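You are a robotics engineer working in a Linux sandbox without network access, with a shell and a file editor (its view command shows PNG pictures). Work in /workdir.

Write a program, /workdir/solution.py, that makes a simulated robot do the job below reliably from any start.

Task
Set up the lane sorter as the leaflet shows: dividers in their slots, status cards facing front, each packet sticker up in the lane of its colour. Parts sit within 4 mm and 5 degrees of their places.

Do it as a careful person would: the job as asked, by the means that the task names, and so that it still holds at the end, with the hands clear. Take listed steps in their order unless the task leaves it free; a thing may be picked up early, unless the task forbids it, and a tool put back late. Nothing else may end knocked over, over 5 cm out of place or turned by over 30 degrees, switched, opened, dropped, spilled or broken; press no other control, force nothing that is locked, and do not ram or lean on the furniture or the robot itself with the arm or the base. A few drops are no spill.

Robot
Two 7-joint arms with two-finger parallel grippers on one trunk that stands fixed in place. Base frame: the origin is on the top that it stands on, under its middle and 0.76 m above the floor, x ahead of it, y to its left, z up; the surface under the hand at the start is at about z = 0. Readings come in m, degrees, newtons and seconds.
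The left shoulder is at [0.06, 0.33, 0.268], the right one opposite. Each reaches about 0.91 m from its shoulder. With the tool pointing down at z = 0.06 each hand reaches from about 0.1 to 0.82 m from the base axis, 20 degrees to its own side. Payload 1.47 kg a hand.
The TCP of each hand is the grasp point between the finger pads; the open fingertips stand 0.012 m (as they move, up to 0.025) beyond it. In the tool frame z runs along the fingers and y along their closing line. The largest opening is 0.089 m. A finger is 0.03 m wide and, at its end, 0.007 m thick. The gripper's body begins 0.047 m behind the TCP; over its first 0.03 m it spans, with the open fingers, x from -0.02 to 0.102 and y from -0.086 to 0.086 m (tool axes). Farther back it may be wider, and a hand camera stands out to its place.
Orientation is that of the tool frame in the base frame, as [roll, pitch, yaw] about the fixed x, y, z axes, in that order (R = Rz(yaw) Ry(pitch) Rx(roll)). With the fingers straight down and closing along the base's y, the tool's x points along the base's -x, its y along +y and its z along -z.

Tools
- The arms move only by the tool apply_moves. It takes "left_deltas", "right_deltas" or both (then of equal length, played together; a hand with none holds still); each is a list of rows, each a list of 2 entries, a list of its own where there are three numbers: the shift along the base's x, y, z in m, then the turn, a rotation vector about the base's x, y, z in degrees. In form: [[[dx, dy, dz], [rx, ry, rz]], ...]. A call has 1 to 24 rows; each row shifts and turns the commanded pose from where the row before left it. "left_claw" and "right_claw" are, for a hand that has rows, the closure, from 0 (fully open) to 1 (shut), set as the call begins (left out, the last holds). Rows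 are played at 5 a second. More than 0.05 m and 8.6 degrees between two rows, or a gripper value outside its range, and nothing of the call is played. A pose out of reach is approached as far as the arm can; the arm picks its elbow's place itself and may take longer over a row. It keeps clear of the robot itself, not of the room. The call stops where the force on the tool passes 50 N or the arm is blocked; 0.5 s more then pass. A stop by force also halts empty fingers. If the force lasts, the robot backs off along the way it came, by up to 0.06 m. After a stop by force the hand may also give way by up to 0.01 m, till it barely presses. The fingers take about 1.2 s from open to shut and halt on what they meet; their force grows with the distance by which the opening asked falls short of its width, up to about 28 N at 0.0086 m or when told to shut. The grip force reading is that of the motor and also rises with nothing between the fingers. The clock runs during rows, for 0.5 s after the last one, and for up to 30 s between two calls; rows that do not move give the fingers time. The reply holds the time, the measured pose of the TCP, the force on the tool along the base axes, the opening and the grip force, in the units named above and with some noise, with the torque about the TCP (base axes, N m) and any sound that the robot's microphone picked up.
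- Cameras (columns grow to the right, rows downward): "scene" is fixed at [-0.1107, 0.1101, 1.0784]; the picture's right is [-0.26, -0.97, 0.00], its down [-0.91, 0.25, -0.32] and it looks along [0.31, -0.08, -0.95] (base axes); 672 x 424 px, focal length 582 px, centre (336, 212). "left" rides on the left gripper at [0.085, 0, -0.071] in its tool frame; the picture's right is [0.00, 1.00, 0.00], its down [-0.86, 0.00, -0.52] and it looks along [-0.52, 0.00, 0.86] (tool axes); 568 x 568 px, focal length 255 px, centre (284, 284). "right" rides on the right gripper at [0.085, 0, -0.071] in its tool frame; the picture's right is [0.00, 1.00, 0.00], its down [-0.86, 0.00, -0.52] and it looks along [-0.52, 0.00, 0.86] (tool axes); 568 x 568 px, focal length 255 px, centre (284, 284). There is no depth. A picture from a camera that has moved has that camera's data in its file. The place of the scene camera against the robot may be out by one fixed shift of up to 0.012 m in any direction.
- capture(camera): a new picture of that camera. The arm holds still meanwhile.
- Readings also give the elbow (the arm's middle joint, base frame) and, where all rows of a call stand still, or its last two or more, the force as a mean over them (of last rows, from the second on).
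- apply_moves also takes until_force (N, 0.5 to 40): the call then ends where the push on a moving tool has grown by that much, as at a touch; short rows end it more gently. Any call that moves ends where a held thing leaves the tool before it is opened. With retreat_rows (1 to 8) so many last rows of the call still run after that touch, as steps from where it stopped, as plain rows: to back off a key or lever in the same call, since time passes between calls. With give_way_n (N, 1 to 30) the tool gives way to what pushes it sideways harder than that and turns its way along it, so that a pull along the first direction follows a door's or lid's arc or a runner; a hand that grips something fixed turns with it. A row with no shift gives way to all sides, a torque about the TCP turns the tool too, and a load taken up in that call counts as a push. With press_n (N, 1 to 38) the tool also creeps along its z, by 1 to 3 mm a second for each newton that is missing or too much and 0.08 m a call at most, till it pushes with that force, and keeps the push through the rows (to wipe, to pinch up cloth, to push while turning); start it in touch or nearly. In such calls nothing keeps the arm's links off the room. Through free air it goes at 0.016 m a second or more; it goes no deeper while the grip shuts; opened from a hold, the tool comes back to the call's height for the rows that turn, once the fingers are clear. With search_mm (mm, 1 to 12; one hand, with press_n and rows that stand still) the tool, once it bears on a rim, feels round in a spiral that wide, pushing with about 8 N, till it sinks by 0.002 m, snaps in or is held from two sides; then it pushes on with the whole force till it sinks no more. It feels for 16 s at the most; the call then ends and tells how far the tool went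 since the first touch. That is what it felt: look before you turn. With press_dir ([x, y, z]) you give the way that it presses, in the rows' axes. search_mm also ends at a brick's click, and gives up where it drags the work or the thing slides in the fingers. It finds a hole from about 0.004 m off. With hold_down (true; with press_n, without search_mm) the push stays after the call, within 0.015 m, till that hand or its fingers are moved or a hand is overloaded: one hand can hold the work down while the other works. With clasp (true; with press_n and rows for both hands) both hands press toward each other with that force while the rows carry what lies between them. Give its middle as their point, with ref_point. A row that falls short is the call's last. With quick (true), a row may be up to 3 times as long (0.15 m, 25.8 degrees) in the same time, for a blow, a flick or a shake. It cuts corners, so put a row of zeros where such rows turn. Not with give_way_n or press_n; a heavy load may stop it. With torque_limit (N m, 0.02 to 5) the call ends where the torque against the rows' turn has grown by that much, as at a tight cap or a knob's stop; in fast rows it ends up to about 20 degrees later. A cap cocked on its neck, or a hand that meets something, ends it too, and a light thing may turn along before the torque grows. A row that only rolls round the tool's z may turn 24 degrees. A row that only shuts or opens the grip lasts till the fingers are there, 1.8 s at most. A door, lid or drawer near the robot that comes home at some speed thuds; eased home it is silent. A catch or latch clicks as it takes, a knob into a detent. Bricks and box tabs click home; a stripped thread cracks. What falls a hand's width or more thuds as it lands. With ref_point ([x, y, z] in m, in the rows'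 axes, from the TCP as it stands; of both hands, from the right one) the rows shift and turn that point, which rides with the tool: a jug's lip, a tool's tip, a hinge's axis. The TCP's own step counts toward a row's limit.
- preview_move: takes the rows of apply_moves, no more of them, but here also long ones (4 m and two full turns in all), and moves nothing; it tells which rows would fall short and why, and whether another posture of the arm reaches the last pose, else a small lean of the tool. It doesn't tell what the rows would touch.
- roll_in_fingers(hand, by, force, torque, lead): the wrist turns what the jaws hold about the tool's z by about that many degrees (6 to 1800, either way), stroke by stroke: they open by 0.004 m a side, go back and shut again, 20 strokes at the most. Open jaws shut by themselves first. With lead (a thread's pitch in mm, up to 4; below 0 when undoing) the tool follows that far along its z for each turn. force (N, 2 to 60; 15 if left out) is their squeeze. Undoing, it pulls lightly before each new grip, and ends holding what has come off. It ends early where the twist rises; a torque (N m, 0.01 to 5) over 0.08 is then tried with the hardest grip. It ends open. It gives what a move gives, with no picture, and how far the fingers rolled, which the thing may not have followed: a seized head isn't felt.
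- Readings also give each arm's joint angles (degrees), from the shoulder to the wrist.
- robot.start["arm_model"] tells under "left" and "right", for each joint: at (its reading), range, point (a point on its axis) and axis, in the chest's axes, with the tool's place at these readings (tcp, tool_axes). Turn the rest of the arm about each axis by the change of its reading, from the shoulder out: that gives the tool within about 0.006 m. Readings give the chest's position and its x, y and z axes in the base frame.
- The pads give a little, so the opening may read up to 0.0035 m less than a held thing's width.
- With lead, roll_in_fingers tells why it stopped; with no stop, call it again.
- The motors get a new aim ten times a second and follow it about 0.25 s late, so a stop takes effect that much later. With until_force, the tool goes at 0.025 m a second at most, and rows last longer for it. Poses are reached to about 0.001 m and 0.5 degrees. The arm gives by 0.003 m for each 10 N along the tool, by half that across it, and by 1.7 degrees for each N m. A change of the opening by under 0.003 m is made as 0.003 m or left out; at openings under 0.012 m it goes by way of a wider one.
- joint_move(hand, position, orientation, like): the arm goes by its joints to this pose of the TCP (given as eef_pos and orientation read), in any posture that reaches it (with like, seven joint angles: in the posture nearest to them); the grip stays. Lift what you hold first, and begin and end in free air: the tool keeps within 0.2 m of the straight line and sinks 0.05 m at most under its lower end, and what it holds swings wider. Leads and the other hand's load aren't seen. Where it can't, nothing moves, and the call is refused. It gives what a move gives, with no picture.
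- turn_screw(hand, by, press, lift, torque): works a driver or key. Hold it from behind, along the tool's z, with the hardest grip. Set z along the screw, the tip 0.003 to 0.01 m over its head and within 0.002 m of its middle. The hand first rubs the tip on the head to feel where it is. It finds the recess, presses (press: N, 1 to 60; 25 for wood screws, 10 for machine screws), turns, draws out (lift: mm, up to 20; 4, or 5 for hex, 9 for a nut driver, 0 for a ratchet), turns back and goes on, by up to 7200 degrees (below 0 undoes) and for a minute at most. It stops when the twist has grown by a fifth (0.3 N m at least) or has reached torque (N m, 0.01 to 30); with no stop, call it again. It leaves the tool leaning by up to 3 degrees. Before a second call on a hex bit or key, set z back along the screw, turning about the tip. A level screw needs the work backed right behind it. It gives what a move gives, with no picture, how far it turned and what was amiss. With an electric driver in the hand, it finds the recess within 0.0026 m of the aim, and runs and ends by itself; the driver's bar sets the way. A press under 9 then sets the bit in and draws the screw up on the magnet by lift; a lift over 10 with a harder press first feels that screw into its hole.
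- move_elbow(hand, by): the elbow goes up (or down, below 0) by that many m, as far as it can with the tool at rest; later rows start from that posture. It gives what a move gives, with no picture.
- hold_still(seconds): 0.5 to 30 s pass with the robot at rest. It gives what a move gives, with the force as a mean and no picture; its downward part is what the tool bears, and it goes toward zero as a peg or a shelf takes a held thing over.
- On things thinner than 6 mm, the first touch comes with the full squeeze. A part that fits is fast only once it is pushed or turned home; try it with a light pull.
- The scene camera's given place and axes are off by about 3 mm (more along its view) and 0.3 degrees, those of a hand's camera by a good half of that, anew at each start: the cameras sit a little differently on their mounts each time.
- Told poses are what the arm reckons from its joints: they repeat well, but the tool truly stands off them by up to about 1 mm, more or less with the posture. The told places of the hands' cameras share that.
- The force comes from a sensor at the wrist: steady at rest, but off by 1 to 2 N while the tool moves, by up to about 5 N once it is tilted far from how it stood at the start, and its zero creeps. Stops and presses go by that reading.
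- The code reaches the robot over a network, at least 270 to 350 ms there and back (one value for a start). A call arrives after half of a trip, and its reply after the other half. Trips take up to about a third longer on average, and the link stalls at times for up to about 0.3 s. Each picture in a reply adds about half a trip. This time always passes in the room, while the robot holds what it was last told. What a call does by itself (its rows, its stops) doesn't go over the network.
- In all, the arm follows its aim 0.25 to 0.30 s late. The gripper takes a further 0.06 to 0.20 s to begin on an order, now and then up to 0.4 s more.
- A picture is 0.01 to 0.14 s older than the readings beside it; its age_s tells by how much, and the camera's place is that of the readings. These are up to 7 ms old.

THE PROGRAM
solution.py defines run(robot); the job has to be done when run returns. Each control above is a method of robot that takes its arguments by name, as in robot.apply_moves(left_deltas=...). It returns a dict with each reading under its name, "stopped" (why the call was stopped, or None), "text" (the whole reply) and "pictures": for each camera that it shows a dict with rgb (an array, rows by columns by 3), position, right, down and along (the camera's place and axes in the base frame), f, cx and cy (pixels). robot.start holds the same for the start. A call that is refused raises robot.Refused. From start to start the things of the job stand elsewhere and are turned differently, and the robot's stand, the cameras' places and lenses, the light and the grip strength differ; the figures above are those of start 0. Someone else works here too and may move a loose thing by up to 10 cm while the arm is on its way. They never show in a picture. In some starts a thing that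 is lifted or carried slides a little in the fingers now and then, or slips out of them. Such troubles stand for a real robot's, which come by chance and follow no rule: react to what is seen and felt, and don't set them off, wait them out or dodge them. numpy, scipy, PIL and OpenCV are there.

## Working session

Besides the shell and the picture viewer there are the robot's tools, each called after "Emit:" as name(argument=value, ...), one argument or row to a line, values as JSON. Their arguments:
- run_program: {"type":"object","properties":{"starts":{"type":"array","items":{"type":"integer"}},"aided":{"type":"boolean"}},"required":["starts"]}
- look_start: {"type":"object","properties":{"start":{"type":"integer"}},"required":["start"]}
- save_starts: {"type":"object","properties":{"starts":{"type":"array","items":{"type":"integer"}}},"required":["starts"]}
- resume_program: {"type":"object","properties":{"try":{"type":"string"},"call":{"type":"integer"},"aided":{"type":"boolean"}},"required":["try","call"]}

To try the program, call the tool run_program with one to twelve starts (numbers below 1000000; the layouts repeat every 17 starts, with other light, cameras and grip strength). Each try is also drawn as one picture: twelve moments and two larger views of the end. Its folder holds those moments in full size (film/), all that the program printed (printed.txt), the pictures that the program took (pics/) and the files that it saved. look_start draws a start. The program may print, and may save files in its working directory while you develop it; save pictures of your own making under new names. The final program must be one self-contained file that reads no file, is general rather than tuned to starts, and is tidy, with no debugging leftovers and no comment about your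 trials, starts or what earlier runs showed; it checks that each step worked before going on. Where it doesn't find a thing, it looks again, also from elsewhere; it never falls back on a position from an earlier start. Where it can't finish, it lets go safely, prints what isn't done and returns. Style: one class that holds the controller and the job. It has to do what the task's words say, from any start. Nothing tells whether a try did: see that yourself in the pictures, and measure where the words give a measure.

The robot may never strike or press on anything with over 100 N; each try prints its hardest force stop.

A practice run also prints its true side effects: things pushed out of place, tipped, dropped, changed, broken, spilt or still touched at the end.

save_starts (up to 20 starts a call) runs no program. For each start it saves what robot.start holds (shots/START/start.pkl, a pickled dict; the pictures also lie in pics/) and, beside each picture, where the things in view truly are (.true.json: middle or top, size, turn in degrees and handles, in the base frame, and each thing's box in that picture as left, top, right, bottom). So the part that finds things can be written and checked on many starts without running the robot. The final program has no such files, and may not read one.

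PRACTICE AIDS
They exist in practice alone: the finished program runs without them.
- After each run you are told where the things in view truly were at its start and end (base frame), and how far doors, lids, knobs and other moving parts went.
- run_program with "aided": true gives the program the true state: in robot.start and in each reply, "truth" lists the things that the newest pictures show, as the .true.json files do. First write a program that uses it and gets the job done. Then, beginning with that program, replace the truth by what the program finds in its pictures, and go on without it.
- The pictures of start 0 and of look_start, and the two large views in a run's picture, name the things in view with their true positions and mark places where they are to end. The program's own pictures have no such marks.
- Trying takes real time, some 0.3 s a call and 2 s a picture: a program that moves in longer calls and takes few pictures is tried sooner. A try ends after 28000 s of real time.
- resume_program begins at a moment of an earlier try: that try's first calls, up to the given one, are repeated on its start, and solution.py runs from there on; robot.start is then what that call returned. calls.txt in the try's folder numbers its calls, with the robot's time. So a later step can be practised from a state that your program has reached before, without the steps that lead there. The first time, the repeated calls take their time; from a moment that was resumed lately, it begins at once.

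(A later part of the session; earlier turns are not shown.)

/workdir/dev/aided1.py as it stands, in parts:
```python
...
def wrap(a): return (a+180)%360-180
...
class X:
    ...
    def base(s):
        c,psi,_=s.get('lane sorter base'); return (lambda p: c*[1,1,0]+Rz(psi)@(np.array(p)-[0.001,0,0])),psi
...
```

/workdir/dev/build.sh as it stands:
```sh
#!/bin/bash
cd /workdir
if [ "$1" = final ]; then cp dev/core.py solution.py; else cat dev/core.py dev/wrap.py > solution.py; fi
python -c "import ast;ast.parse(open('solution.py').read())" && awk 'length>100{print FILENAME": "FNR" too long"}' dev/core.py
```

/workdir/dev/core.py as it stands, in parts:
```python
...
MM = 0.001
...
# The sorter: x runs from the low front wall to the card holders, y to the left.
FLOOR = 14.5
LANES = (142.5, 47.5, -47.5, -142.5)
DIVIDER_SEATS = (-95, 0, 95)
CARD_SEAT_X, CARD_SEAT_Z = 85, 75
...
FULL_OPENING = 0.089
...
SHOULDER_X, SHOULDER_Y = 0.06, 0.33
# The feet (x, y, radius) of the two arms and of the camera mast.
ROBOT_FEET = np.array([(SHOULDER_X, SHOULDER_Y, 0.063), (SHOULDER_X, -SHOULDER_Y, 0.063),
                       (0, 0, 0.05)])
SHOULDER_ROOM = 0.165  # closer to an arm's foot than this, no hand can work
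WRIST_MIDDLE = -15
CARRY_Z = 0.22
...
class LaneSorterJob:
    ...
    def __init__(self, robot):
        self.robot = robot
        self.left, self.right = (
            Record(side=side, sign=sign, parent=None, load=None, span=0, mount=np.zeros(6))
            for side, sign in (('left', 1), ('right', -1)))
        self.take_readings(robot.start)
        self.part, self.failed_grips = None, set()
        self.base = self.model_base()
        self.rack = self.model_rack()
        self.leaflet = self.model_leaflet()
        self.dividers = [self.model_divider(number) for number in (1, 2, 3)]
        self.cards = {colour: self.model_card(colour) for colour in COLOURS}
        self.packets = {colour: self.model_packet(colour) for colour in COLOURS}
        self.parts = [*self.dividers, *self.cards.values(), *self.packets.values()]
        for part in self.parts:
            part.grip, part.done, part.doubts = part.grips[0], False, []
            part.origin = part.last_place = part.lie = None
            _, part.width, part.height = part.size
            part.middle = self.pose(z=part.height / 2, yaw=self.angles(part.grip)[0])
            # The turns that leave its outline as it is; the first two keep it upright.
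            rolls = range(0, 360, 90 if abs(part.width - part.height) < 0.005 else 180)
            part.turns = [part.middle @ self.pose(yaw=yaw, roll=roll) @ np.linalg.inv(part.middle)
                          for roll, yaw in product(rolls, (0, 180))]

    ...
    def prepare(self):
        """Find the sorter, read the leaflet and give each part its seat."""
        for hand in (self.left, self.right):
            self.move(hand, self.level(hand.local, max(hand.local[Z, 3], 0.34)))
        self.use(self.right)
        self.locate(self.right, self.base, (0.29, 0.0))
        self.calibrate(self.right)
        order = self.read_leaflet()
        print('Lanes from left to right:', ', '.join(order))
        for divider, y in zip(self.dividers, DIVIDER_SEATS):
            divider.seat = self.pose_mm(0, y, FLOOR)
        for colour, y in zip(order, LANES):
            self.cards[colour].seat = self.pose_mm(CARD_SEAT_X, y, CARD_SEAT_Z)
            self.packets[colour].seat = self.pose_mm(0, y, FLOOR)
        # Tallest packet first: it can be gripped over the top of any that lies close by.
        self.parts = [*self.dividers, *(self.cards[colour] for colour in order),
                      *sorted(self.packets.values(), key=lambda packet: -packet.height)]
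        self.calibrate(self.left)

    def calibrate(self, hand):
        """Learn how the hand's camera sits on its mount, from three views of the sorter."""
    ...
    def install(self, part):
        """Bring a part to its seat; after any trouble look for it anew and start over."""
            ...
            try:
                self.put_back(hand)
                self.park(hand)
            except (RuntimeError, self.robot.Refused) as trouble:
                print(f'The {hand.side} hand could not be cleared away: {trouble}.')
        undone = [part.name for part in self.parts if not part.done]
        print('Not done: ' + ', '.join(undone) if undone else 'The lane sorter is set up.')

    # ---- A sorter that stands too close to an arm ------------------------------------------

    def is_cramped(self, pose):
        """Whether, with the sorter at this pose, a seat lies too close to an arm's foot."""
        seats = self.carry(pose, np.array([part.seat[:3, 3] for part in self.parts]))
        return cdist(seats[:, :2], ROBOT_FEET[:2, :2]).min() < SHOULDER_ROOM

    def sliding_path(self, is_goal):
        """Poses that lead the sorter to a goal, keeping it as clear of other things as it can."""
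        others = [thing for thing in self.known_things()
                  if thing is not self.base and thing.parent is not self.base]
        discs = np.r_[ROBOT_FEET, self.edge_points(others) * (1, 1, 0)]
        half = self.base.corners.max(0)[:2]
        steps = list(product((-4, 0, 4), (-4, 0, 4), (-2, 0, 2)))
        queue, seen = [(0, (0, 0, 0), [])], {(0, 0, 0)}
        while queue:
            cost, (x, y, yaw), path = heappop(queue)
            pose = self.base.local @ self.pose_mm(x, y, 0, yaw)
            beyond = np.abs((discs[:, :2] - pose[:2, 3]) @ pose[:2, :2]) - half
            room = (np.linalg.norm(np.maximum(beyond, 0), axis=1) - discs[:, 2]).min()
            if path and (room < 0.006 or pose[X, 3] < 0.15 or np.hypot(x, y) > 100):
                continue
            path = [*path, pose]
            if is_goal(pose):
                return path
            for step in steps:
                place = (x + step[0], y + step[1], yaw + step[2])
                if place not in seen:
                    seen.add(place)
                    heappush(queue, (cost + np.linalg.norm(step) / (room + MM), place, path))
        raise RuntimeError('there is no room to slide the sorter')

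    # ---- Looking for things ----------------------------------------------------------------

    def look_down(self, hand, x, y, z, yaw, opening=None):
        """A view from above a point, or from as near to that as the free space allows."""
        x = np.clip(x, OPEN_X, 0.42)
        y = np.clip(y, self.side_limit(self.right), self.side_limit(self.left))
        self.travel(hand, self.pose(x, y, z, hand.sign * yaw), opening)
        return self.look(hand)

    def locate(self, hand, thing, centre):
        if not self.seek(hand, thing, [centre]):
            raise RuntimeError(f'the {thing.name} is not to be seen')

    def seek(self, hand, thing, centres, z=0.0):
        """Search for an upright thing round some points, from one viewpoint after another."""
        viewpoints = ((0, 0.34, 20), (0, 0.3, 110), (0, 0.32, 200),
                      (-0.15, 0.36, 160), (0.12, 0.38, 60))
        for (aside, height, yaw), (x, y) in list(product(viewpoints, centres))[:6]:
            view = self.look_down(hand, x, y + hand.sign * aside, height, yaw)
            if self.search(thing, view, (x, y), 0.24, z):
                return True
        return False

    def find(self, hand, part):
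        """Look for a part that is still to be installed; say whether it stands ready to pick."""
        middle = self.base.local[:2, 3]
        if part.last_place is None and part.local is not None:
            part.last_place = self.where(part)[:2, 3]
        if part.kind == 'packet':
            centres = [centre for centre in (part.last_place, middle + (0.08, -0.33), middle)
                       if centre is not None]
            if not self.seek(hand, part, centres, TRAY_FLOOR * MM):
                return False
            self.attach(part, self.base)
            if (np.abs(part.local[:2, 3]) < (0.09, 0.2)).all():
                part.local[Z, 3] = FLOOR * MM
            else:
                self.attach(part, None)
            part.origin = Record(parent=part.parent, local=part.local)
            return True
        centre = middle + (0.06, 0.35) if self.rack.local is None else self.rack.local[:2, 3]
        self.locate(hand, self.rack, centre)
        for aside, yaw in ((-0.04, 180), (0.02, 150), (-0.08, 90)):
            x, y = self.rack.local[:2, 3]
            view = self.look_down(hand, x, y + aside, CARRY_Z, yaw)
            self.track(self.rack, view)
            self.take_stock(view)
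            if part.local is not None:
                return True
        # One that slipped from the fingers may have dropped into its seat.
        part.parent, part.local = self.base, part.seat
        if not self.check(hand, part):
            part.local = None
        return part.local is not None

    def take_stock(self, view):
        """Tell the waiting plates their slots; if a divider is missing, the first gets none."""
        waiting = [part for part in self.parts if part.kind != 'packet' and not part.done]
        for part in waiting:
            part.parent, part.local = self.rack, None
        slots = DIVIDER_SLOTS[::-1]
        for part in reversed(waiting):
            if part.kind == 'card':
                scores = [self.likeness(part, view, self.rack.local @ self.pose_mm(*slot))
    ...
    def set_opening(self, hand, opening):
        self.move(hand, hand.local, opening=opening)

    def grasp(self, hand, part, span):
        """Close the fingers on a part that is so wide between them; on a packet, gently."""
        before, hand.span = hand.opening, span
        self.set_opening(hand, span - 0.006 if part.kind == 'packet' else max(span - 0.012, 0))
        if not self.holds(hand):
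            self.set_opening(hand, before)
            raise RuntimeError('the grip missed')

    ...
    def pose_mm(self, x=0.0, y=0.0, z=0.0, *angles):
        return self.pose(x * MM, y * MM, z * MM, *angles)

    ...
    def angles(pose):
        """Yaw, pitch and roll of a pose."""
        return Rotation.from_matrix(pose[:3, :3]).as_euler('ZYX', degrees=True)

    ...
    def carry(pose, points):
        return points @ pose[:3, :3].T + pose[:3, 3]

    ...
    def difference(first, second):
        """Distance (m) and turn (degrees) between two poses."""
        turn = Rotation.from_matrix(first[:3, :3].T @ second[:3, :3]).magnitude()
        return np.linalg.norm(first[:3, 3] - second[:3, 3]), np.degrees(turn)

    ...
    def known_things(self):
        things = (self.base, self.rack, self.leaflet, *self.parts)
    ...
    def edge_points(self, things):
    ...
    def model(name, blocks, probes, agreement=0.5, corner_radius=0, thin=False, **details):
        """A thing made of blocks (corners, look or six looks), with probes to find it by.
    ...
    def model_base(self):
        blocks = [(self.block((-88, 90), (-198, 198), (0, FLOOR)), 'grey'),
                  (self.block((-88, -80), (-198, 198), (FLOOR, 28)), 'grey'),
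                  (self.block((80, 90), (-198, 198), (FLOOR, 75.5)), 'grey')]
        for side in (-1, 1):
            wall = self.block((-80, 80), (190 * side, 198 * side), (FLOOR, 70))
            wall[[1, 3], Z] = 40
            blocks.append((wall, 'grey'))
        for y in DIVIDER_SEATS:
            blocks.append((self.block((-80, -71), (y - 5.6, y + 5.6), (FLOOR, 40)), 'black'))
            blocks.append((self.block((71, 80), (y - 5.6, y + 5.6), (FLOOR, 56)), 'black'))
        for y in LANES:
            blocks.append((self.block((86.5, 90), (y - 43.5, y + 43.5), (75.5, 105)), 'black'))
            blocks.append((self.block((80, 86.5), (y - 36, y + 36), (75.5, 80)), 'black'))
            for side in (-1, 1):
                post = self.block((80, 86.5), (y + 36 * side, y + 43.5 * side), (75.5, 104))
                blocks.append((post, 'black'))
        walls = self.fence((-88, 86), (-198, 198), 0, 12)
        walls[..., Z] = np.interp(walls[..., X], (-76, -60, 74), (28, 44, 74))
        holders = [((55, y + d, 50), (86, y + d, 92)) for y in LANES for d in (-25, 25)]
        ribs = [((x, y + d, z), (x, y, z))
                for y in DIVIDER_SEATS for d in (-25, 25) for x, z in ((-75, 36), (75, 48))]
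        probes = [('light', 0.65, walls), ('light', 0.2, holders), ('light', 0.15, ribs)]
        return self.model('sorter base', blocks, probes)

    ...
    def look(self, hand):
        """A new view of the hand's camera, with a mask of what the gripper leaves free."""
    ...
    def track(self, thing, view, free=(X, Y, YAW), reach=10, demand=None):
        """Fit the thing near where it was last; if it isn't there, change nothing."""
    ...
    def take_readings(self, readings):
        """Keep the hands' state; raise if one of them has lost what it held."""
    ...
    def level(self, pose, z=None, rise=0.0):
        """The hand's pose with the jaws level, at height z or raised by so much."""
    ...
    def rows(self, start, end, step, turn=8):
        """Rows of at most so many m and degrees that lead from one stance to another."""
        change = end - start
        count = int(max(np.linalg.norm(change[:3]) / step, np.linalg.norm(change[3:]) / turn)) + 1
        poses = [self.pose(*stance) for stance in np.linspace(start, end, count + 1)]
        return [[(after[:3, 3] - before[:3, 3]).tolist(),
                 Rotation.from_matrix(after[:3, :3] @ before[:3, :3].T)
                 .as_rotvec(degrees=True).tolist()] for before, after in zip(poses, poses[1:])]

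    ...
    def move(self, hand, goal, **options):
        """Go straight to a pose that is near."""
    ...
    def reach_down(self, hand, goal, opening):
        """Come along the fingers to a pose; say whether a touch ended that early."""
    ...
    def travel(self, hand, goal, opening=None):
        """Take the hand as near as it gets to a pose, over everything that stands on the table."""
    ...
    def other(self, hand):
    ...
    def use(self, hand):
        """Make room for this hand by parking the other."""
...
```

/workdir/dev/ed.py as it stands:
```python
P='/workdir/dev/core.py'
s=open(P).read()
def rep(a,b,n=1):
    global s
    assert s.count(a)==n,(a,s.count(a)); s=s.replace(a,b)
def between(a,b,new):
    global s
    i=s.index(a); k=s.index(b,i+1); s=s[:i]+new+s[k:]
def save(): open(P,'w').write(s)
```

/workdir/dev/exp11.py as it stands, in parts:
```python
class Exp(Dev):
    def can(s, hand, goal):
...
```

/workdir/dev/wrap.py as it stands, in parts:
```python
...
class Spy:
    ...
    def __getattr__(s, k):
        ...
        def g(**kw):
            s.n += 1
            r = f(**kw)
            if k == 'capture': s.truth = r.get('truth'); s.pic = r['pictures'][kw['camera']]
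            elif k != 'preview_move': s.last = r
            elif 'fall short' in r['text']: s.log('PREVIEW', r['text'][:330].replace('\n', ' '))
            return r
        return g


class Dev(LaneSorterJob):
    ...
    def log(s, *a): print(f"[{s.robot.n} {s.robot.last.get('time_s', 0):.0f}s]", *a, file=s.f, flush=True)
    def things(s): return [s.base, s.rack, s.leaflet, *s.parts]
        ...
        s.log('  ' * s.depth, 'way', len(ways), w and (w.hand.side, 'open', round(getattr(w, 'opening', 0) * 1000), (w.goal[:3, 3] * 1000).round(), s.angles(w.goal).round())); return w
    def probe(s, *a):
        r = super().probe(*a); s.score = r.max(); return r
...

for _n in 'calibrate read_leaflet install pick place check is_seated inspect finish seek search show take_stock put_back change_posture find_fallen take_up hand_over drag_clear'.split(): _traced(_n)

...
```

Emit:
run_program(
  starts=[44],
  aided=true,
)

```text
start 44: the program ran to its end; ended at 219 s after 219 calls; force stops 0; side effects: none; picture: runs/050_start44/film.png
truly, at the start (base frame, m): lane sorter base middle [0.157, -0.162, 0.053], turned -176.0 degrees; short lane divider middle [0.355, 0.205, 0.042], turned -92.0 degrees; short lane divider middle [0.354, 0.16, 0.042], turned -92.0 degrees; short lane divider middle [0.353, 0.115, 0.042], turned -92.0 degrees; yellow status card middle [0.326, 0.043, 0.039], turned -92.0 degrees; blue status card middle [0.426, 0.04, 0.039], turned -92.0 degrees; green status card middle [0.276, 0.044, 0.039], turned -92.0 degrees; red status card middle [0.376, 0.041, 0.039], turned -92.0 degrees; yellow-stickered packet middle [0.426, -0.627, 0.024], turned -96.0 degrees; blue-stickered packet middle [0.279, -0.526,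 0.02], turned -96.0 degrees; green-stickered packet middle [0.271, -0.611, 0.022], turned -96.0 degrees; red-stickered packet middle [0.435, -0.541, 0.027], turned -96.0 degrees; status card middle [0.188, -0.785, 0.033], turned -90.0 degrees; in-progress sign stand middle [0.249, -0.785, 0.026], turned -90.0 degrees; lane sorter leaflet middle [0.535, -0.235, 0.133], turned -90.0 degrees; status card middle [0.388, -0.785, 0.033], turned -90.0 degrees
truly, at the end (base frame, m): lane sorter base middle [0.179, -0.202, 0.053], turned 156.0 degrees; short lane divider middle [0.355, 0.205, 0.042], turned -92.0 degrees; short lane divider middle [0.354, 0.16, 0.042], turned -92.0 degrees; short lane divider middle [0.353, 0.115, 0.042], turned -92.0 degrees; yellow status card middle [0.326, 0.043, 0.039], turned -92.0 degrees; blue status card middle [0.426, 0.04, 0.039], turned -92.0 degrees; green status card middle [0.276, 0.044, 0.039], turned -92.0 degrees; red status card middle [0.376, 0.041, 0.039], turned -92.0 degrees; yellow-stickered packet middle [0.426, -0.627, 0.024], turned -96.0 degrees; blue-stickered packet middle [0.279, -0.526, 0.02], turned -96.0 degrees; green-stickered packet middle [0.271, -0.611, 0.022], turned -96.0 degrees; red-stickered packet middle [0.435, -0.541, 0.027], turned -96.0 degrees; tall carton middle [0.317, 0.545, 0.143], turned -97.0 degrees; left end divider middle [0.445, 0.294, 0.045], turned -91.0 degrees; packet tray middle [0.353, -0.576, 0.007], turned -96.0 degrees; status card middle [0.388, -0.785, 0.033], turned -90.0 degrees
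Lanes from left to right: yellow, blue, green, red
```

```bash
cd /workdir; sed -n '/PATH/,$p' runs/050_start44/log.txt | grep -v CAN | cut -c1-520 | head -70; grep CAN runs/050_start44/log.txt | cut -d' ' -f4- | sed 's/the arm would meet //g; s/ degrees.*;//; s/short by //g' | cut -c1-150
```

```text
[47 84s] PATH 0.8567415890000003 [(156.0, -162.0, -86), (160.0, -161.0, -88), (164.0, -161.0, -90), (168.0, -165.0, -92), (173.0, -169.0, -94), (177.0, -172.0, -94), (181.0, -176.0, -96), (185.0, -180.0, -98), (190.0, -183.0, -100), (194.0, -187.0, -102), (198.0, -191.0, -104), (202.0, -191.0, -106), (202.0, -191.0, -108), (202.0, -191.0, -110), (202.0, -191.0, -112), (202.0, -191.0, -114), (202.0, -191.0, -116), (202.0, -191.0, -118), (202.0, -187.0, -120), (202.0, -183.0, -122), (201.0, -179.0, -124), (201.0, -17
[50 95s]  go l [ 350. -149.  220.  274.    0.    0.] off [-0.2 -0.8 -1.5] gap 18.4 F [ 0.3  0.2 -0.3] q [ 49  18  12  96  -4  66 155] ez 0.53 [14 21]  
[52 97s]  fit #9 sorter base 1.00 d [ 0.5  0.4  0.  -0.   0.   0. ] err [ 1.1 -0.4 -0.5] -0.2
[54 99s]  go l [ 350. -149.  208.  274.    0.    0.] off [-0.6 -0.1  0.9] gap 18.4 F [ 0.3  0.2 -0.1] q [ 49  19  11  96  -4  66 156] ez 0.53 [14 21]  
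[56 107s]  go l [ 350. -149.   58.  274.    0.    0.] off [-0.5 -0.  -1.7] gap 18.4 F [ 0.2  0.1 -0.1] q [ 50  30  10 106  -7  44 157] ez 0.50 [17 17]  
[57 109s]  go l [ 350. -149.   56.  274.   -0.   -0.] off [0.7 0.2 0.1] gap 8.0 F [ 2.6  0.1 -0.2] q [ 50  30  10 106  -7  44 157] ez 0.50 [17 17]  
[58 110s]  go l [ 354. -155.   58.  272.    0.    0.] off [-2.5  2.1 -1.8] gap 8.0 F [-2.2  5.3  0.5] q [ 50  31  10 104  -7  46 156] ez 0.49 [17 17]  
[60 112s]  fit #10 sorter base 1.00 d [ 1.1 -0.1  0.   0.4  0.   0. ] err [ 0.7 -0.2 -2. ] 0.2
[60 112s] torque [0.06, 0.11, 0.59]
[61 114s]  go l [ 366. -183.   58.  266.    0.    0.] off [-4.4 -1.8 -4. ] gap 8.8 F [-4.5 -0.6 -7.1] q [ 50  36  11  96  -8  48 150] ez 0.47 [19 15]  
[63 116s]  fit #11 sorter base 1.00 d [ 3.9  0.1 -0.   2.   0.   0. ] err [ 1.3 -0.  -3.1] 0.1
[63 116s] torque [-0.01, 0.13, 0.74]
[64 119s]  go l [ 377. -207.   58.  262.    0.    0.] off [-0.4 -0.8 -1.3] gap 8.8 F [-4.2 -2.  -9.1] q [ 51  41  11  87  -9  52 146] ez 0.45 [19 14]  
[66 120s]  fit #12 sorter base 1.00 d [ 3.7 -0.1 -0.   2.1  0.   0. ] err [ 1.4 -0.5 -1.8] 0.6
[66 120s] torque [-0.18, 0.07, 0.76]
[67 123s]  go l [ 386. -239.   58.  256.    0.    0.] off [ 0.3  0.7 -0.3] gap 9.2 F [-4.  -1.6 -9. ] q [ 52  48  12  76 -10  57 141] ez 0.43 [20 12]  
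[69 124s]  fit #13 sorter base 0.91 d [5.4 0.1 0.  2.5 0.  0. ] err [ 1.2  0.2 -1.4] 0.5
[69 124s] torque [-0.18, 0.08, 0.72]
[70 127s]  go l [ 384. -258.   58.  250.    0.    0.] off [ 2.3 -0.4  1.4] gap 10.8 F [-2.7 -1.1 -8.5] q [ 54  52  12  69 -11  60 136] ez 0.41 [20 11]  
[72 128s]  fit #14 sorter base 0.30 d [ 9.3 -3.1 -0.   2.7  0.   0. ] err [-5.1 -3.5 -0.8] -2.7
[72 128s] torque [-0.11, 0.08, 0.83]
[73 130s]  go l [ 376. -276.   58.  244.    0.    0.] off [ 6.  -1.3  4.8] gap 11.6 F [ 3.  -2.9 -8.1] q [ 55  55  13  62 -12  63 132] ez 0.39 [20 10]  
[75 132s]  fit #15 sorter base 0.15 d [10.9  3.7 -0.   2.1  0.   0. ] err [-8.3  3.  -1.1] -5.0
[75 132s] torque [-0.09, -0.01, 0.78]
[76 134s]  go l [ 366. -286.   58.  238.    0.    0.] off [ 0.3 -0.3  0.5] gap 13.2 F [ 4.2 -3.3 -7.8] q [ 56  56  14  62 -13  63 127] ez 0.39 [20  9]  
[78 136s]  fit #16 sorter base 0.11 d [10.9 -7.5 -0.   1.2  0.   0. ] err [-18.9  -9.6  -1. ] -9.1
[78 136s] torque [-0.05, -0.03, 0.7]
[79 138s]  go l [ 357. -290.   58.  232.    0.    0.] off [-0.1  0.2  0.5] gap 15.6 F [ 3.6 -2.6 -8. ] q [ 56  57  15  61 -14  64 123] ez 0.39 [20  9]  
[81 139s]  fit #17 sorter base 0.05 d [-0.8 -8.5 -0.  -1.5  0.   0. ] err [-43.2 -14.6  -0.2] -15.3
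[81 139s] torque [-0.24, 0.01, 0.85]
[82 141s]  go l [ 351. -293.   58.  226.    0.    0.] off [1.2 0.1 0.6] gap 18.0 F [ 4.6 -2.6 -6.7] q [ 56  57  16  61 -14  64 118] ez 0.39 [20  9]  
[84 142s]  fit #18 sorter base 0.03 d [ 4.7  8.8 -0.  -0.3  0.   0. ] err [-53.2   0.2   0.2] -18.8
[84 142s] torque [-0.34, 0.03, 0.91]
[85 145s]  go l [ 362. -280.   58.  226.    0.    0.] off [-6.8 -3.1  0.9] gap 19.6 F [-3.  -4.8 -4.7] q [ 55  55  16  65 -14  62 116] ez 0.40 [20 10]  
[87 146s]  fit #19 sorter base 0.12 d [-5.1 -4.4  0.  -2.7  0.   0. ] err [-69.1 -19.2   1.3] -23.1
[87 146s] torque [-0.11, 0.06, 1.08]
[88 150s]  go l [ 356. -284.   59.  226.   -0.   -0.] off [-0.2 -0.3  0.5] gap 18.8 F [0.  0.2 0.6] q [ 55  54  16  65 -14  62 118] ez 0.40 [20 10]  
[89 152s]  go l [ 355. -284.  220.  227.   -0.    0.] off [ 3.9  4.1 -2.7] gap 18.0 F [ 0.3  0.  -0.2] q [ 56  49  16  48 -12  84 115] ez 0.42 [18 10]  
[91 154s]  fit #20 sorter base 0.20 d [ 11.2 -21.2  -0.   -2.3   0.    0. ] err [-51.6 -34.2   1.3] -22.7
[94 159s]  go l [300.  50. 220. 180.   0.   0.] off [ 0.3 -1.3  1.8] gap 18.0 F [ 0.4  0.  -0.3] q [ 34 -20  14 137   5  62  45] ez 0.56 [ 1 34]  
[96 174s]  go l [300. 302. 400. 170.   0.   0.] off [ 0.2  0.9 -0.6] gap 18.0 F [ 0.3  0.3 -0.1] q [ 26 -44 -11 124  -7 100   7] ez 0.52 [-8 41]  
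[98 179s]  go r [ 300. -100.  220. -180.    0.    0.] off [0.2 0.2 0.3] gap 88.8 F [-0.1  0.2  0.2] q [ 23 -28  19 143  10  64  36] ez 0.55 [ -3 -35]  
[100 219s]  go r [ 300. -598.  400. -170.    0.    0.] off [ 0.7 -0.9  0. ] gap 88.8 F [ 0.2 -0.3 -0.3] q [ 14 -32 -42 108 -21  97 -36] ez 0.54 [ -5 -39]  
B left divider 1 [0. 0.] 0 123: ok
B left divider 1 [180.   0.] 0 -57: ok
B left divider 2 [0. 0.] 0 117: ok
B left divider 2 [180.   0.] 0 -63: ok
B left divider 3 [0. 0.] 0 113: ok
B left divider 3 [180.   0.] 0 -67: ok
B left yellow card [90.  0.] 0 -152: ok
B left yellow card [90. 15.] 0 -152: n=4 (row 3: the arm is stretched; 0.026 m and 16.0 no clear posture reaches 
B left yellow card [ 90. -15.] 0 -152: ok
B left yellow card [-90.   0.] 0 28: ok
B left yellow card [-90.  15.] 0 28: ok
B left yellow card [-90. -15.] 0 28: n=2 (row 1: the arm is stretched; 0.034 m and 4.0 no clear posture reaches t
B left blue card [90.  0.] 0 -148: ok
B left blue card [90. 15.] 0 -148: ok
B left blue card [ 90. -15.] 0 -148: ok
B left blue card [-90.   0.] 0 32: ok
B left blue card [-90.  15.] 0 32: ok
B left blue card [-90. -15.] 0 32: ok
B left green card [90.  0.] 0 -142: ok
B left green card [90. 15.] 0 -142: ok
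B left green card [ 90. -15.] 0 -142: ok
B left green card [-90.   0.] 0 38: ok
B left green card [-90.  15.] 0 38: ok
B left green card [-90. -15.] 0 38: ok
B left red card [90.  0.] 0 -134: ok
B left red card [90. 15.] 0 -134: ok
B left red card [ 90. -15.] 0 -134: n=5 (row 5: the robot's body; 0.059 m and 0.0 no clear po
B left red card [-90.   0.] 0 46: ok
B left red card [-90.  15.] 0 46: ok
B left red card [-90. -15.] 0 46: ok
B right divider 1 [0. 0.] 0 23: ok
B right divider 1 [180.   0.] 0 -157: ok
B right divider 2 [0. 0.] 0 3: ok
B right divider 2 [180.   0.] 0 -177: ok | 183: ok
B right divider 3 [0. 0.] 0 -19: ok
B right divider 3 [180.   0.] 0 -199: ok | 161: ok
B right yellow card [90.  0.] 0 -129: ok
B right yellow card [90. 15.] 0 -129: ok
B right yellow card [ 90. -15.] 0 -129: ok
B right yellow card [-90.   0.] 0 51: ok
B right yellow card [-90.  15.] 0 51: ok
B right yellow card [-90. -15.] 0 51: ok
B right blue card [90.  0.] 0 -102: ok
B right blue card [90. 15.] 0 -102: ok
B right blue card [ 90. -15.] 0 -102: ok
B right blue card [-90.   0.] 0 78: ok
B right blue card [-90.  15.] 0 78: ok
B right blue card [-90. -15.] 0 78: ok
B right green card [90.  0.] 0 -70: ok
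B right green card [90. 15.] 0 -70: ok
B right green card [ 90. -15.] 0 -70: ok
B right green card [-90.   0.] 0 110: ok
B right green card [-90.  15.] 0 110: ok
B right green card [-90. -15.] 0 110: ok
B right red card [90.  0.] 0 -46: ok
B right red card [90. 15.] 0 -46: ok
B right red card [ 90. -15.] 0 -46: n=4 (row 4: the robot's body; 0.054 m and 0.0 no clear po
B right red card [-90.   0.] 0 134: ok
B right red card [-90.  15.] 0 134: ok
B right red card [-90. -15.] 0 134: ok
B right red packet [0. 0.] 0 32: ok
B right red packet [0. 0.] 20 34: ok
B right red packet [0. 0.] 42 37: ok
B right yellow packet [0. 0.] 0 -28: ok
B right yellow packet [0. 0.] 20 -30: ok
B right yellow packet [0. 0.] 42 -33: ok
B right green packet [0. 0.] 0 14: ok
B right green packet [0. 0.] 20 15: ok
B right green packet [0. 0.] 42 16: ok
B right blue packet [0. 0.] 0 -8: ok
B right blue packet [0. 0.] 20 -9: ok
B right blue packet [0. 0.] 42 -10: ok
D right divider 1 [0. 0.] 0 9: ok
D right divider 1 [180.   0.] 0 -171: ok | 189: ok
D right divider 2 [0. 0.] 0 -17: ok
D right divider 2 [180.   0.] 0 -197: ok | 163: ok
D right divider 3 [0. 0.] 0 -38: ok
D right divider 3 [180.   0.] 0 -218: ok | 142: ok
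D right yellow card [90.  0.] 0 -150: ok
D right yellow card [90. 15.] 0 -150: ok
D right yellow card [ 90. -15.] 0 -150: ok
D right yellow card [-90.   0.] 0 30: ok
D right yellow card [-90.  15.] 0 30: ok
D right yellow card [-90. -15.] 0 30: ok
D right blue card [90.  0.] 0 -133: ok
D right blue card [90. 15.] 0 -133: ok
D right blue card [ 90. -15.] 0 -133: ok
D right blue card [-90.   0.] 0 47: ok
D right blue card [-90.  15.] 0 47: ok
D right blue card [-90. -15.] 0 47: ok
D right green card [90.  0.] 0 -98: n=4 (row 3: the robot's body; 0.034 m and 0.0 no clear po
D right green card [90. 15.] 0 -98: n=4 (row 3: the robot's body; 0.023 m and 0.0 no clear po
D right green card [ 90. -15.] 0 -98: n=4 (row 3: the robot's body; 0.046 m and 0.0 no clear po
D right green card [-90.   0.] 0 82: n=3 (row 2: the robot's body; 0.039 m and 0.0 no clear po
D right green card [-90.  15.] 0 82: n=3 (row 2: the robot's body; 0.053 m and 0.0 no clear po
D right green card [-90. -15.] 0 82: n=3 (row 2: the robot's body; 0.026 m and 0.0 no clear po
D right red card [90.  0.] 0 -56: n=4 (row 3: the robot's body; 0.069 m and 0.0 another pos
D right red card [90. 15.] 0 -56: n=4 (row 3: the robot's body; 0.087 m and 0.0 no clear po
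D right red card [ 90. -15.] 0 -56: ok
D right red card [-90.   0.] 0 124: n=3 (row 2: the robot's body; 0.067 m and 0.0 another pos
D right red card [-90.  15.] 0 124: ok
D right red card [-90. -15.] 0 124: n=3 (row 2: the robot's body; 0.09 m and 0.0 no clear pos
D right red packet [0. 0.] 0 21: ok
D right red packet [0. 0.] 20 23: ok
D right red packet [0. 0.] 42 26: ok
D right yellow packet [0. 0.] 0 -45: ok
D right yellow packet [0. 0.] 20 -48: ok
D right yellow packet [0. 0.] 42 -52: ok
D right green packet [0. 0.] 0 -5: ok
D right green packet [0. 0.] 20 -5: ok
D right green packet [0. 0.] 42 -6: ok
D right blue packet [0. 0.] 0 -29: ok
D right blue packet [0. 0.] 20 -31: ok
D right blue packet [0. 0.] 42 -35: ok
```

```bash
cd /workdir/dev; python - <<'E'
import ed; from ed import *
between("    # ---- A sorter that stands too close","    # ---- Looking for things -",'''    # ---- A sorter that stands too close to an arm ------------------------------------------

    def install_with_room(self, parts):
        """Install parts; if the sorter is too close to an arm for that, slide it out and back."""
        home = self.base.local

        def is_roomy(pose):
            return all(cdist([(pose @ part.seat)[:2, 3]], ARM_FEET[:, :2]).min() > SHOULDER_ROOM
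                       for part in parts)

        def is_home(pose):
            return np.all(np.less(self.difference(pose, home), (0.003, 1.1)))

        cramped = not is_roomy(home)
        if cramped:
            self.slide_sorter(is_roomy)
        for part in parts:
            self.install(part)
        if cramped:
            self.slide_sorter(is_home)

    def slide_sorter(self, is_goal):
        """Slide the sorter to a goal, held by its front wall and by its outer end wall."""
        near = self.right if self.base.local[Y, 3] < 0 else self.left
        far, end = self.other(near), np.sign(self.base.local[X, Y])
        holds = ((far, self.pose_mm(-84, LANES[2] * end, 43, -90 * end)),
                 (near, self.pose_mm(0, 194 * end, 58)))
        self.use(self.left)
        self.locate_rack(self.left)
        for _ in range(4):
            self.use(far)
            self.locate(far, self.base, self.base.local[:2, 3])
            path = self.sliding_path(is_goal)
            if len(path) == 1:
                return
            try:
                for hand, grip in holds:
                    if self.reach_down(hand, self.base.local @ grip, WALL + 0.012):
                        raise RuntimeError('the fingers met something')
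                self.carry_sorter([hand for hand, _ in holds], path)
            except RuntimeError as trouble:
                print(f'Sliding the sorter: {trouble}.')
            for hand, _ in holds:
                self.set_opening(hand, WALL + 0.012)
            for hand, _ in holds:
                self.move(hand, self.level(hand.local, CARRY_Z))
        print('The sorter could not be slid all the way.')

    def carry_sorter(self, hands, path):
        """Close both hands on the sorter's walls and lead it along a path."""
        for hand in hands:
            self.grasp(hand, self.base, WALL)
        grips = [np.linalg.inv(path[0]) @ hand.local for hand in hands]
        for first in range(1, len(path), 8):
            leg = np.array(path[first:first + 8])
            reply = self.robot.apply_moves(until_force=25, **{
                f'{hand.side}_deltas': self.rows_through([hand.local, *leg @ grip])
                for hand, grip in zip(hands, grips)})
            self.take_readings(reply)
            if reply['stopped']:
                raise RuntimeError('it caught on something')

    def sliding_path(self, is_goal):
        """Poses that lead the sorter to a goal, keeping it as clear of other things as it can."""
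        others = [thing for thing in self.known_things()
                  if thing is not self.base and thing.parent is not self.base]
        discs = np.r_[ARM_FEET, [MAST_FOOT], self.edge_points(others) * (1, 1, 0)]
        half = self.base.corners.max(0)[:2]
        steps = list(product((-4, 0, 4), (-4, 0, 4), (-2, 0, 2)))
        queue, seen = [(0, (0, 0, 0), [])], {(0, 0, 0)}
        while queue:
            cost, (x, y, yaw), path = heappop(queue)
            pose = self.base.local @ self.pose_mm(x, y, 0, yaw)
            beyond = np.abs((discs[:, :2] - pose[:2, 3]) @ pose[:2, :2]) - half
            room = (np.linalg.norm(np.maximum(beyond, 0), axis=1) - discs[:, 2]).min()
            if path and (room < 0.005 or np.hypot(x, y) > 100):
                continue
            path = [*path, pose]
            if is_goal(pose):
                return path
            for step in steps:
                place = (x + step[0], y + step[1], yaw + step[2])
                if place not in seen:
                    seen.add(place)
                    heappush(queue, (cost + np.linalg.norm(step) / max(room, MM), place, path))
        raise RuntimeError('there is no room to slide the sorter')

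''')
between("# The feet (x, y, radius)","SHOULDER_ROOM","""# What stands on the table of the arms and of the camera mast: x, y and radius.
ARM_FEET = np.array([(SHOULDER_X, SHOULDER_Y, 0.063), (SHOULDER_X, -SHOULDER_Y, 0.063)])
MAST_FOOT = (0, 0, 0.05)
""")
rep("FLOOR = 14.5\n","FLOOR = 14.5\nWALL = 8 * MM\n")
rep("""        centre = middle + (0.06, 0.35) if self.rack.local is None else self.rack.local[:2, 3]
        self.locate(hand, self.rack, centre)
""","""        self.locate_rack(hand)
""")
rep("""    def seek(self""","""    def locate_rack(self, hand):
        beside = self.pose(0.06, 0.35) @ self.base.local
        self.locate(hand, self.rack, (beside if self.rack.local is None else self.rack.local)[:2, 3])

    def seek(self""")
rep("""        poses = [self.pose(*stance) for stance in np.linspace(start, end, count + 1)]
        return""","""        return self.rows_through([self.pose(*each) for each in np.linspace(start, end, count + 1)])

    @staticmethod
    def rows_through(poses):
        return""")
rep("return self.model('sorter base', blocks, probes)","return self.model('sorter base', blocks, probes, kind='base')")
rep("""                for part in self.parts:
                    if not part.done:
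                        self.install(part)
""","""                waiting = [part for part in self.parts if not part.done]
                self.install_with_room([part for part in waiting if part.kind != 'packet'])
                for part in waiting:
                    if part.kind == 'packet':
                        self.install(part)
""")
save()
E
python - <<'E'
s=open('/workdir/dev/wrap.py').read()
s=s.replace("hand_over drag_clear'","hand_over drag_clear slide_sorter carry_sorter'")
s=s.replace("            elif k != 'preview_move': s.last = r\n","""            elif k != 'preview_move':
                s.last = r
                if 'left_deltas' in kw and 'right_deltas' in kw: s.log('BOTH', r['stopped'], *[(h[0], r[h + '_eef_pos'], r[h + '_force'], r[h + '_wrist_torque'], r[h + '_finger_gap']) for h in ('left', 'right')], [l for l in r['text'].split('\\n') if 'short' in l])
""")
s=s.replace("    def probe(s, *a):","""    def sliding_path(s, g):
        path = super().sliding_path(g); s.log('PATH', [(*(p[:2, 3] * 1000).round().astype(int).tolist(), round(s.angles(p)[0])) for p in path[::-4][::-1]]); return path
    def probe(s, *a):""")
open('/workdir/dev/wrap.py','w').write(s)
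E
./build.sh
```

```text
dev/core.py: 417 too long
```

Emit:
run_program(
  starts=[44],
  aided=true,
)

```text
start 44: the program ran to its end; ended at 774 s after 473 calls; force stops 0; side effects: none; picture: runs/051_start44/film.png
truly, at the start (base frame, m): lane sorter base middle [0.157, -0.162, 0.053], turned -176.0 degrees; short lane divider middle [0.355, 0.205, 0.042], turned -92.0 degrees; short lane divider middle [0.354, 0.16, 0.042], turned -92.0 degrees; short lane divider middle [0.353, 0.115, 0.042], turned -92.0 degrees; yellow status card middle [0.326, 0.043, 0.039], turned -92.0 degrees; blue status card middle [0.426, 0.04, 0.039], turned -92.0 degrees; green status card middle [0.276, 0.044, 0.039], turned -92.0 degrees; red status card middle [0.376, 0.041, 0.039], turned -92.0 degrees; yellow-stickered packet middle [0.426, -0.627, 0.024], turned -96.0 degrees; blue-stickered packet middle [0.279, -0.526, 0.02], turned -96.0 degrees; green-stickered packet middle [0.271, -0.611, 0.022], turned -96.0 degrees; red-stickered packet middle [0.435, -0.541, 0.027], turned -96.0 degrees; status card middle [0.188, -0.785, 0.033], turned -90.0 degrees; in-progress sign stand middle [0.249, -0.785, 0.026], turned -90.0 degrees; lane sorter leaflet middle [0.535, -0.235, 0.133], turned -90.0 degrees; status card middle [0.388, -0.785, 0.033], turned -90.0 degrees
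truly, at the end (base frame, m): lane sorter base middle [0.157, -0.162, 0.053], turned -178.0 degrees; short lane divider middle [0.252, -0.158, 0.047], turned -178.0 degrees; short lane divider middle [0.157, -0.161, 0.047], turned -178.0 degrees; short lane divider middle [0.062, -0.163, 0.047], turned -178.0 degrees; yellow status card middle [0.303, -0.24, 0.105], turned -178.0 degrees; blue status card middle [0.208, -0.244, 0.105], turned -178.0 degrees; green status card middle [0.114, -0.247, 0.105], turned -178.0 degrees; red status card middle [0.019, -0.25, 0.105], turned -178.0 degrees; yellow-stickered packet middle [0.426, -0.627, 0.024], turned -96.0 degrees; blue-stickered packet middle [0.279, -0.526, 0.02], turned -96.0 degrees; green-stickered packet middle [0.271, -0.611, 0.022], turned -96.0 degrees; red-stickered packet middle [0.435, -0.541, 0.027], turned -96.0 degrees; big yellow-taped carton middle [0.552, 0.547, 0.387], turned -102.0 degrees; tall carton middle [0.317, 0.545, 0.143], turned -97.0 degrees; left end divider middle [0.445, 0.294, 0.045], turned -91.0 degrees; packet tray middle [0.353, -0.576, 0.007], turned -96.0 degrees
Lanes from left to right: yellow, blue, green, red
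The sorter could not be slid all the way.
Stopped: there is no room to slide the sorter.
Not done: red packet, yellow packet, green packet, blue packet
```

```bash
cd /workdir; grep -e PATH -e BOTH -e '> slide' -e '> install' -e '!' -e PREVIEW -e posture -e '< search' -e FINAL runs/051_start44/log.txt | cut -c1-330
```

```text
[10 22s]     < search True
[29 51s]     < search True
[43 76s] > slide_sorter 
[47 84s]       < search True
[51 91s]       < search False
[55 98s]       < search True
[55 98s] PATH [(156, -162, -88), (173, -173, -96), (190, -188, -102), (198, -191, -110), (198, -191, -118), (198, -183, -126), (208, -166, -134), (223, -149, -132)]
[69 139s] BOTH None ('l', [0.1531, -0.0922, 0.0417], [-2.0, -0.4, -0.2], [-0.01, 0.15, 0.02], 0.008) ('r', [0.3761, -0.2181, 0.0557], [-1.0, -1.3, -0.3], [0.1, -0.08, 0.3], 0.008) []
[70 143s] BOTH None ('l', [0.193, -0.0939, 0.0432], [0.0, -0.8, -3.4], [-0.07, -0.04, 0.3], 0.008) ('r', [0.3734, -0.2753, 0.0589], [0.7, -2.0, -0.2], [0.2, -0.11, 0.51], 0.008) []
[71 146s] BOTH None ('l', [0.2308, -0.0768, 0.0439], [1.1, -2.2, -0.3], [0.09, 0.22, 0.78], 0.008) ('r', [0.3533, -0.3, 0.0601], [-2.9, -0.8, 3.6], [-0.08, 0.15, 0.81], 0.008) []
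[72 149s] BOTH None ('l', [0.2452, -0.0555, 0.0443], [2.7, -4.1, 0.0], [-0.05, -0.03, 0.36], 0.008) ('r', [0.3647, -0.2809, 0.0561], [-8.1, -3.5, 3.9], [-0.06, 0.19, 0.18], 0.008) []
[83 167s]       < search True
[83 167s] PATH [(224, -147, -133)]
[97 201s] BOTH None ('l', [0.2449, -0.0542, 0.0431], [-1.9, -1.7, -0.2], [-0.22, -0.07, 0.2], 0.008) ('r', [0.3635, -0.2817, 0.0578], [-2.5, -6.4, 0.5], [0.14, -0.18, 0.22], 0.008) []
[108 220s]       < search True
[108 220s] PATH [(224, -146, -133)]
[122 254s] BOTH None ('l', [0.246, -0.0541, 0.0429], [-1.1, -2.0, -0.2], [-0.05, 0.24, 0.16], 0.008) ('r', [0.3647, -0.2806, 0.0576], [-5.0, -6.5, 4.0], [0.02, -0.06, 0.15], 0.008) []
[133 272s]       < search True
[133 272s] PATH [(225, -145, -135)]
[147 305s] BOTH None ('l', [0.2479, -0.0534, 0.0434], [-3.9, -0.6, 0.5], [0.0, 0.3, 0.55], 0.008) ('r', [0.3636, -0.2824, 0.0579], [2.8, -1.0, 0.0], [0.09, -0.16, 0.52], 0.008) []
[151 312s] > install divider 1
[158 323s]       < search True
[196 377s] > install divider 2
[231 426s] > install divider 3
[265 474s] > install yellow card
[302 521s] > install blue card
[338 567s] > install green card
[340 567s] PREVIEW left hand would fall short: row 1 (row 1: the arm would meet the other arm; short by 0.005 m and 0.0 degrees; another posture of the arm reaches the last pose)
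[342 567s] PREVIEW left hand would fall short: row 5 (row 5: the arm would meet the other arm; short by 0.004 m and 0.0 degrees; another posture of the arm reaches the last pose)
[344 567s] PREVIEW left hand would fall short: row 1 (row 1: the arm would meet the other arm; short by 0.008 m and 1.0 degrees; another posture of the arm reaches the last pose)
[353 579s] PREVIEW left hand would fall short: row 3 (row 3: the arm would meet the other arm; short by 0.004 m and 0.0 degrees; another posture of the arm reaches the last pose)
[355 579s] PREVIEW left hand would fall short: row 2 (row 2: the arm would meet the other arm; short by 0.004 m and 0.0 degrees; another posture of the arm reaches the last pose)
[385 621s] > install red card
[422 670s] > slide_sorter 
[427 678s]       < search True
[431 684s]       < search False
[435 691s]       < search False
[439 697s]       < search True
[439 697s] PATH [(221, -151, -134), (210, -162, -128), (204, -168, -120), (210, -174, -112), (213, -176, -104), (210, -174, -96), (198, -162, -92), (176, -163, -92), (156, -160, -86)]
[453 733s] BOTH None ('l', [0.2078, -0.0707, 0.0398], [1.1, 2.1, -1.0], [0.02, 0.06, -0.47], 0.008) ('r', [0.3669, -0.2715, 0.0562], [-6.6, -0.5, 2.8], [-0.06, 0.15, -0.33], 0.008) []
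[454 736s] BOTH None ('l', [0.1915, -0.0837, 0.0444], [0.8, 0.8, -4.3], [0.03, 0.14, -0.54], 0.008) ('r', [0.4009, -0.2289, 0.0558], [-1.7, 2.7, -0.2], [0.15, -0.12, -0.72], 0.008) []
[455 740s] BOTH None ('l', [0.1576, -0.0795, 0.0429], [3.8, -3.2, -3.4], [-0.07, 0.08, -0.74], 0.0084) ('r', [0.3977, -0.1692, 0.0574], [0.2, 5.8, -1.8], [0.17, -0.05, -0.68], 0.0084) []
[456 743s] BOTH None ('l', [0.1112, -0.0772, 0.0431], [3.9, -1.4, -0.6], [-0.08, 0.17, -0.79], 0.0092) ('r', [0.3562, -0.1546, 0.0583], [1.9, 4.2, 0.0], [-0.18, -0.02, -0.86], 0.0088) []
[457 744s] BOTH None ('l', [0.1026, -0.0783, 0.042], [3.5, -2.3, -1.7], [-0.16, -0.05, -0.73], 0.0092) ('r', [0.3511, -0.1473, 0.0583], [3.3, 2.6, -0.1], [-0.05, -0.12, -0.72], 0.0092) []
[468 766s]       < search True
[468 766s]   ! slide_sorter there is no room to slide the sorter
[473 774s] FINAL d1:[ 1.3 -0.  0. ] 0.0 d2:[-0. -0. 0.] 0.0 d3:[-0.3 -0.1 0. ] 0.0 yc:[ 1. -0.7 0. ] 0.0 bc:[ 0.3 -0.6 0. ] 0.0 gc:[ 0.6 -1.6 0. ] 0.0 rc:[ 0.9 -1.5 0. ] 0.0 rp:[-389.5 -407.1  10.6] -82.0 yp:[-475.1 -110.1  10.6] -82.0 gp:[-453.7 -145.8  10.1] -82.0 bp:[-369.  -61.7  10.1] -82.0
```

View /workdir/runs/051_start44/film.png

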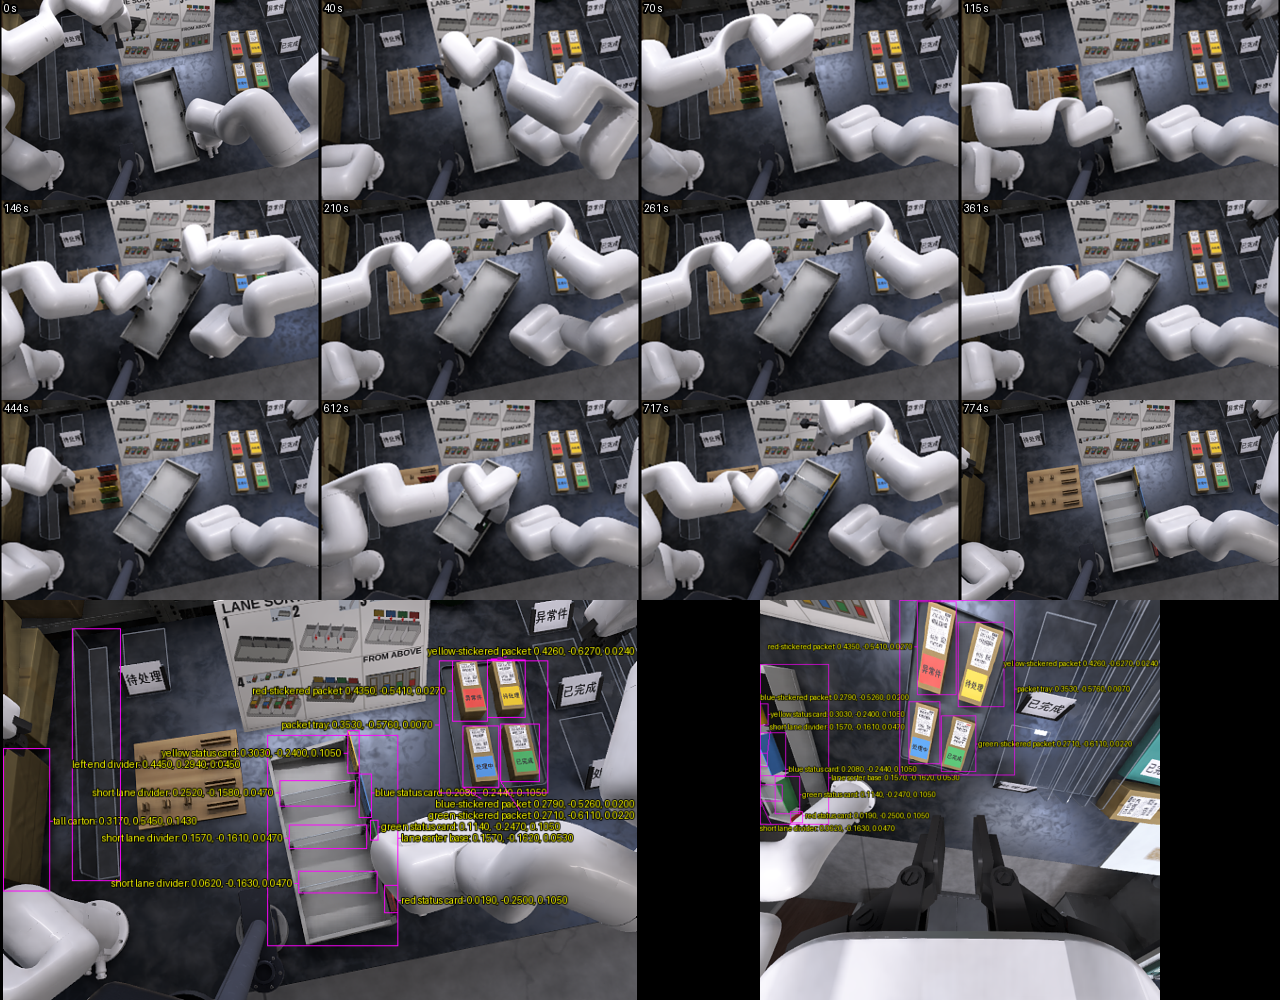

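```bash
cd /workdir/dev; python - <<'E'
import ed; from ed import *
between("    def install_with_room","    def carry_sorter",'''    def install_with_room(self, parts):
        """Install parts; if the sorter is too close to an arm for that, slide it out and back."""
        home = self.carry(self.base.local, self.base.corners)
        seats = np.array([part.seat[:3, 3] for part in parts])

        def lack_of_room(pose):
            return SHOULDER_ROOM - cdist(self.carry(pose, seats)[:, :2], ARM_FEET[:, :2]).min()

        def way_home(pose):
            return np.abs(self.carry(pose, self.base.corners) - home).max() - 0.005

        cramped = bool(parts) and lack_of_room(self.base.local) > SLIDING_SLACK
        if cramped:
            self.slide_sorter(lack_of_room)
        for part in parts:
            self.install(part)
        if cramped:
            self.slide_sorter(way_home)

    def slide_sorter(self, shortfall):
        """Slide the sorter, by its front wall and its outer end, to a pose with no shortfall."""
        near = self.right if self.base.local[Y, 3] < 0 else self.left
        far, end = self.other(near), np.sign(self.base.local[X, Y])
        hands = far, near
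        grips = self.pose_mm(-84, -47.5 * end, 43, -90 * end), self.pose_mm(0, 194 * end, 58)
        for _ in range(4):
            self.use(far)
            self.travel(far, self.level(self.base.local @ grips[0], CARRY_Z), FULL_OPENING)
            if not self.track(self.base, self.look(far), reach=15):
                self.locate(far, self.base, self.base.local[:2, 3])
            path = self.sliding_path(shortfall)
            if shortfall(path[0]) < max(shortfall(path[-1]), 0) + SLIDING_SLACK:
                return
            try:
                for hand, grip in zip(hands, grips):
                    if self.reach_down(hand, self.base.local @ grip, WALL + 0.012):
                        raise RuntimeError('the fingers met something')
                self.carry_sorter(hands, path)
            except RuntimeError as trouble:
                print(f'Sliding the sorter: {trouble}.')
            for hand in hands:
                self.set_opening(hand, WALL + 0.012)
            for hand in hands:
                self.move(hand, self.level(hand.local, max(hand.local[Z, 3], CARRY_Z)))
        print('The sorter could not be slid all the way.')

''')
rep("""                raise RuntimeError('it caught on something')
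""","""                raise RuntimeError('it caught on something')
            self.base.local = leg[-1]
""")
rep('''    def sliding_path(self, is_goal):
        """Poses that lead the sorter to a goal, keeping it as clear of other things as it can."""''','''    def sliding_path(self, shortfall):
        """Poses that lead the sorter to the least shortfall, well clear of the other things."""''')
rep("""        while queue:
""","""        least, best = np.inf, None
        while queue and least > 0:
""")
rep("""            if is_goal(pose):
                return path
""","""            if shortfall(pose) < least:
                least, best = shortfall(pose), path
""")
rep("""        raise RuntimeError('there is no room to slide the sorter')
""","""        return best
""")
rep("SHOULDER_ROOM = 0.165  # closer to an arm's foot than this, no hand can work\n","SHOULDER_ROOM = 0.168  # a hand needs to be about this far from the middle of an arm's foot\nSLIDING_SLACK = 0.008\n")
between("    def locate_rack","    def seek(self","")
rep("""        self.locate_rack(hand)
""","""        self.locate(hand, self.rack, self.rack.local[:2, 3])
""")
rep("""        self.calibrate(self.left)
""","""        self.calibrate(self.left)
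        self.locate(self.left, self.rack, self.base.local[:2, 3] + (0.06, 0.35))
""")
rep('"""Find the sorter, read the leaflet and give each part its seat."""','"""Find the sorter and the rack, read the leaflet and give each part its seat."""')
rep("""        self.part, self.failed_grips = None, set()
""","")
rep("""        for part in self.parts:
            part.grip, part.done""","""        self.part, self.failed_grips = self.parts[0], set()
        for part in self.parts:
            part.grip, part.done""")
save()
E
./build.sh; grep -n "self.part\b" core.py
```

```text
96:        self.part, self.failed_grips = self.parts[0], set()
174:        self.part, lost, misses = part, part.local is None, 0
1531:            self.failed_grips.add((hand.side, id(self.part.grip)))
```

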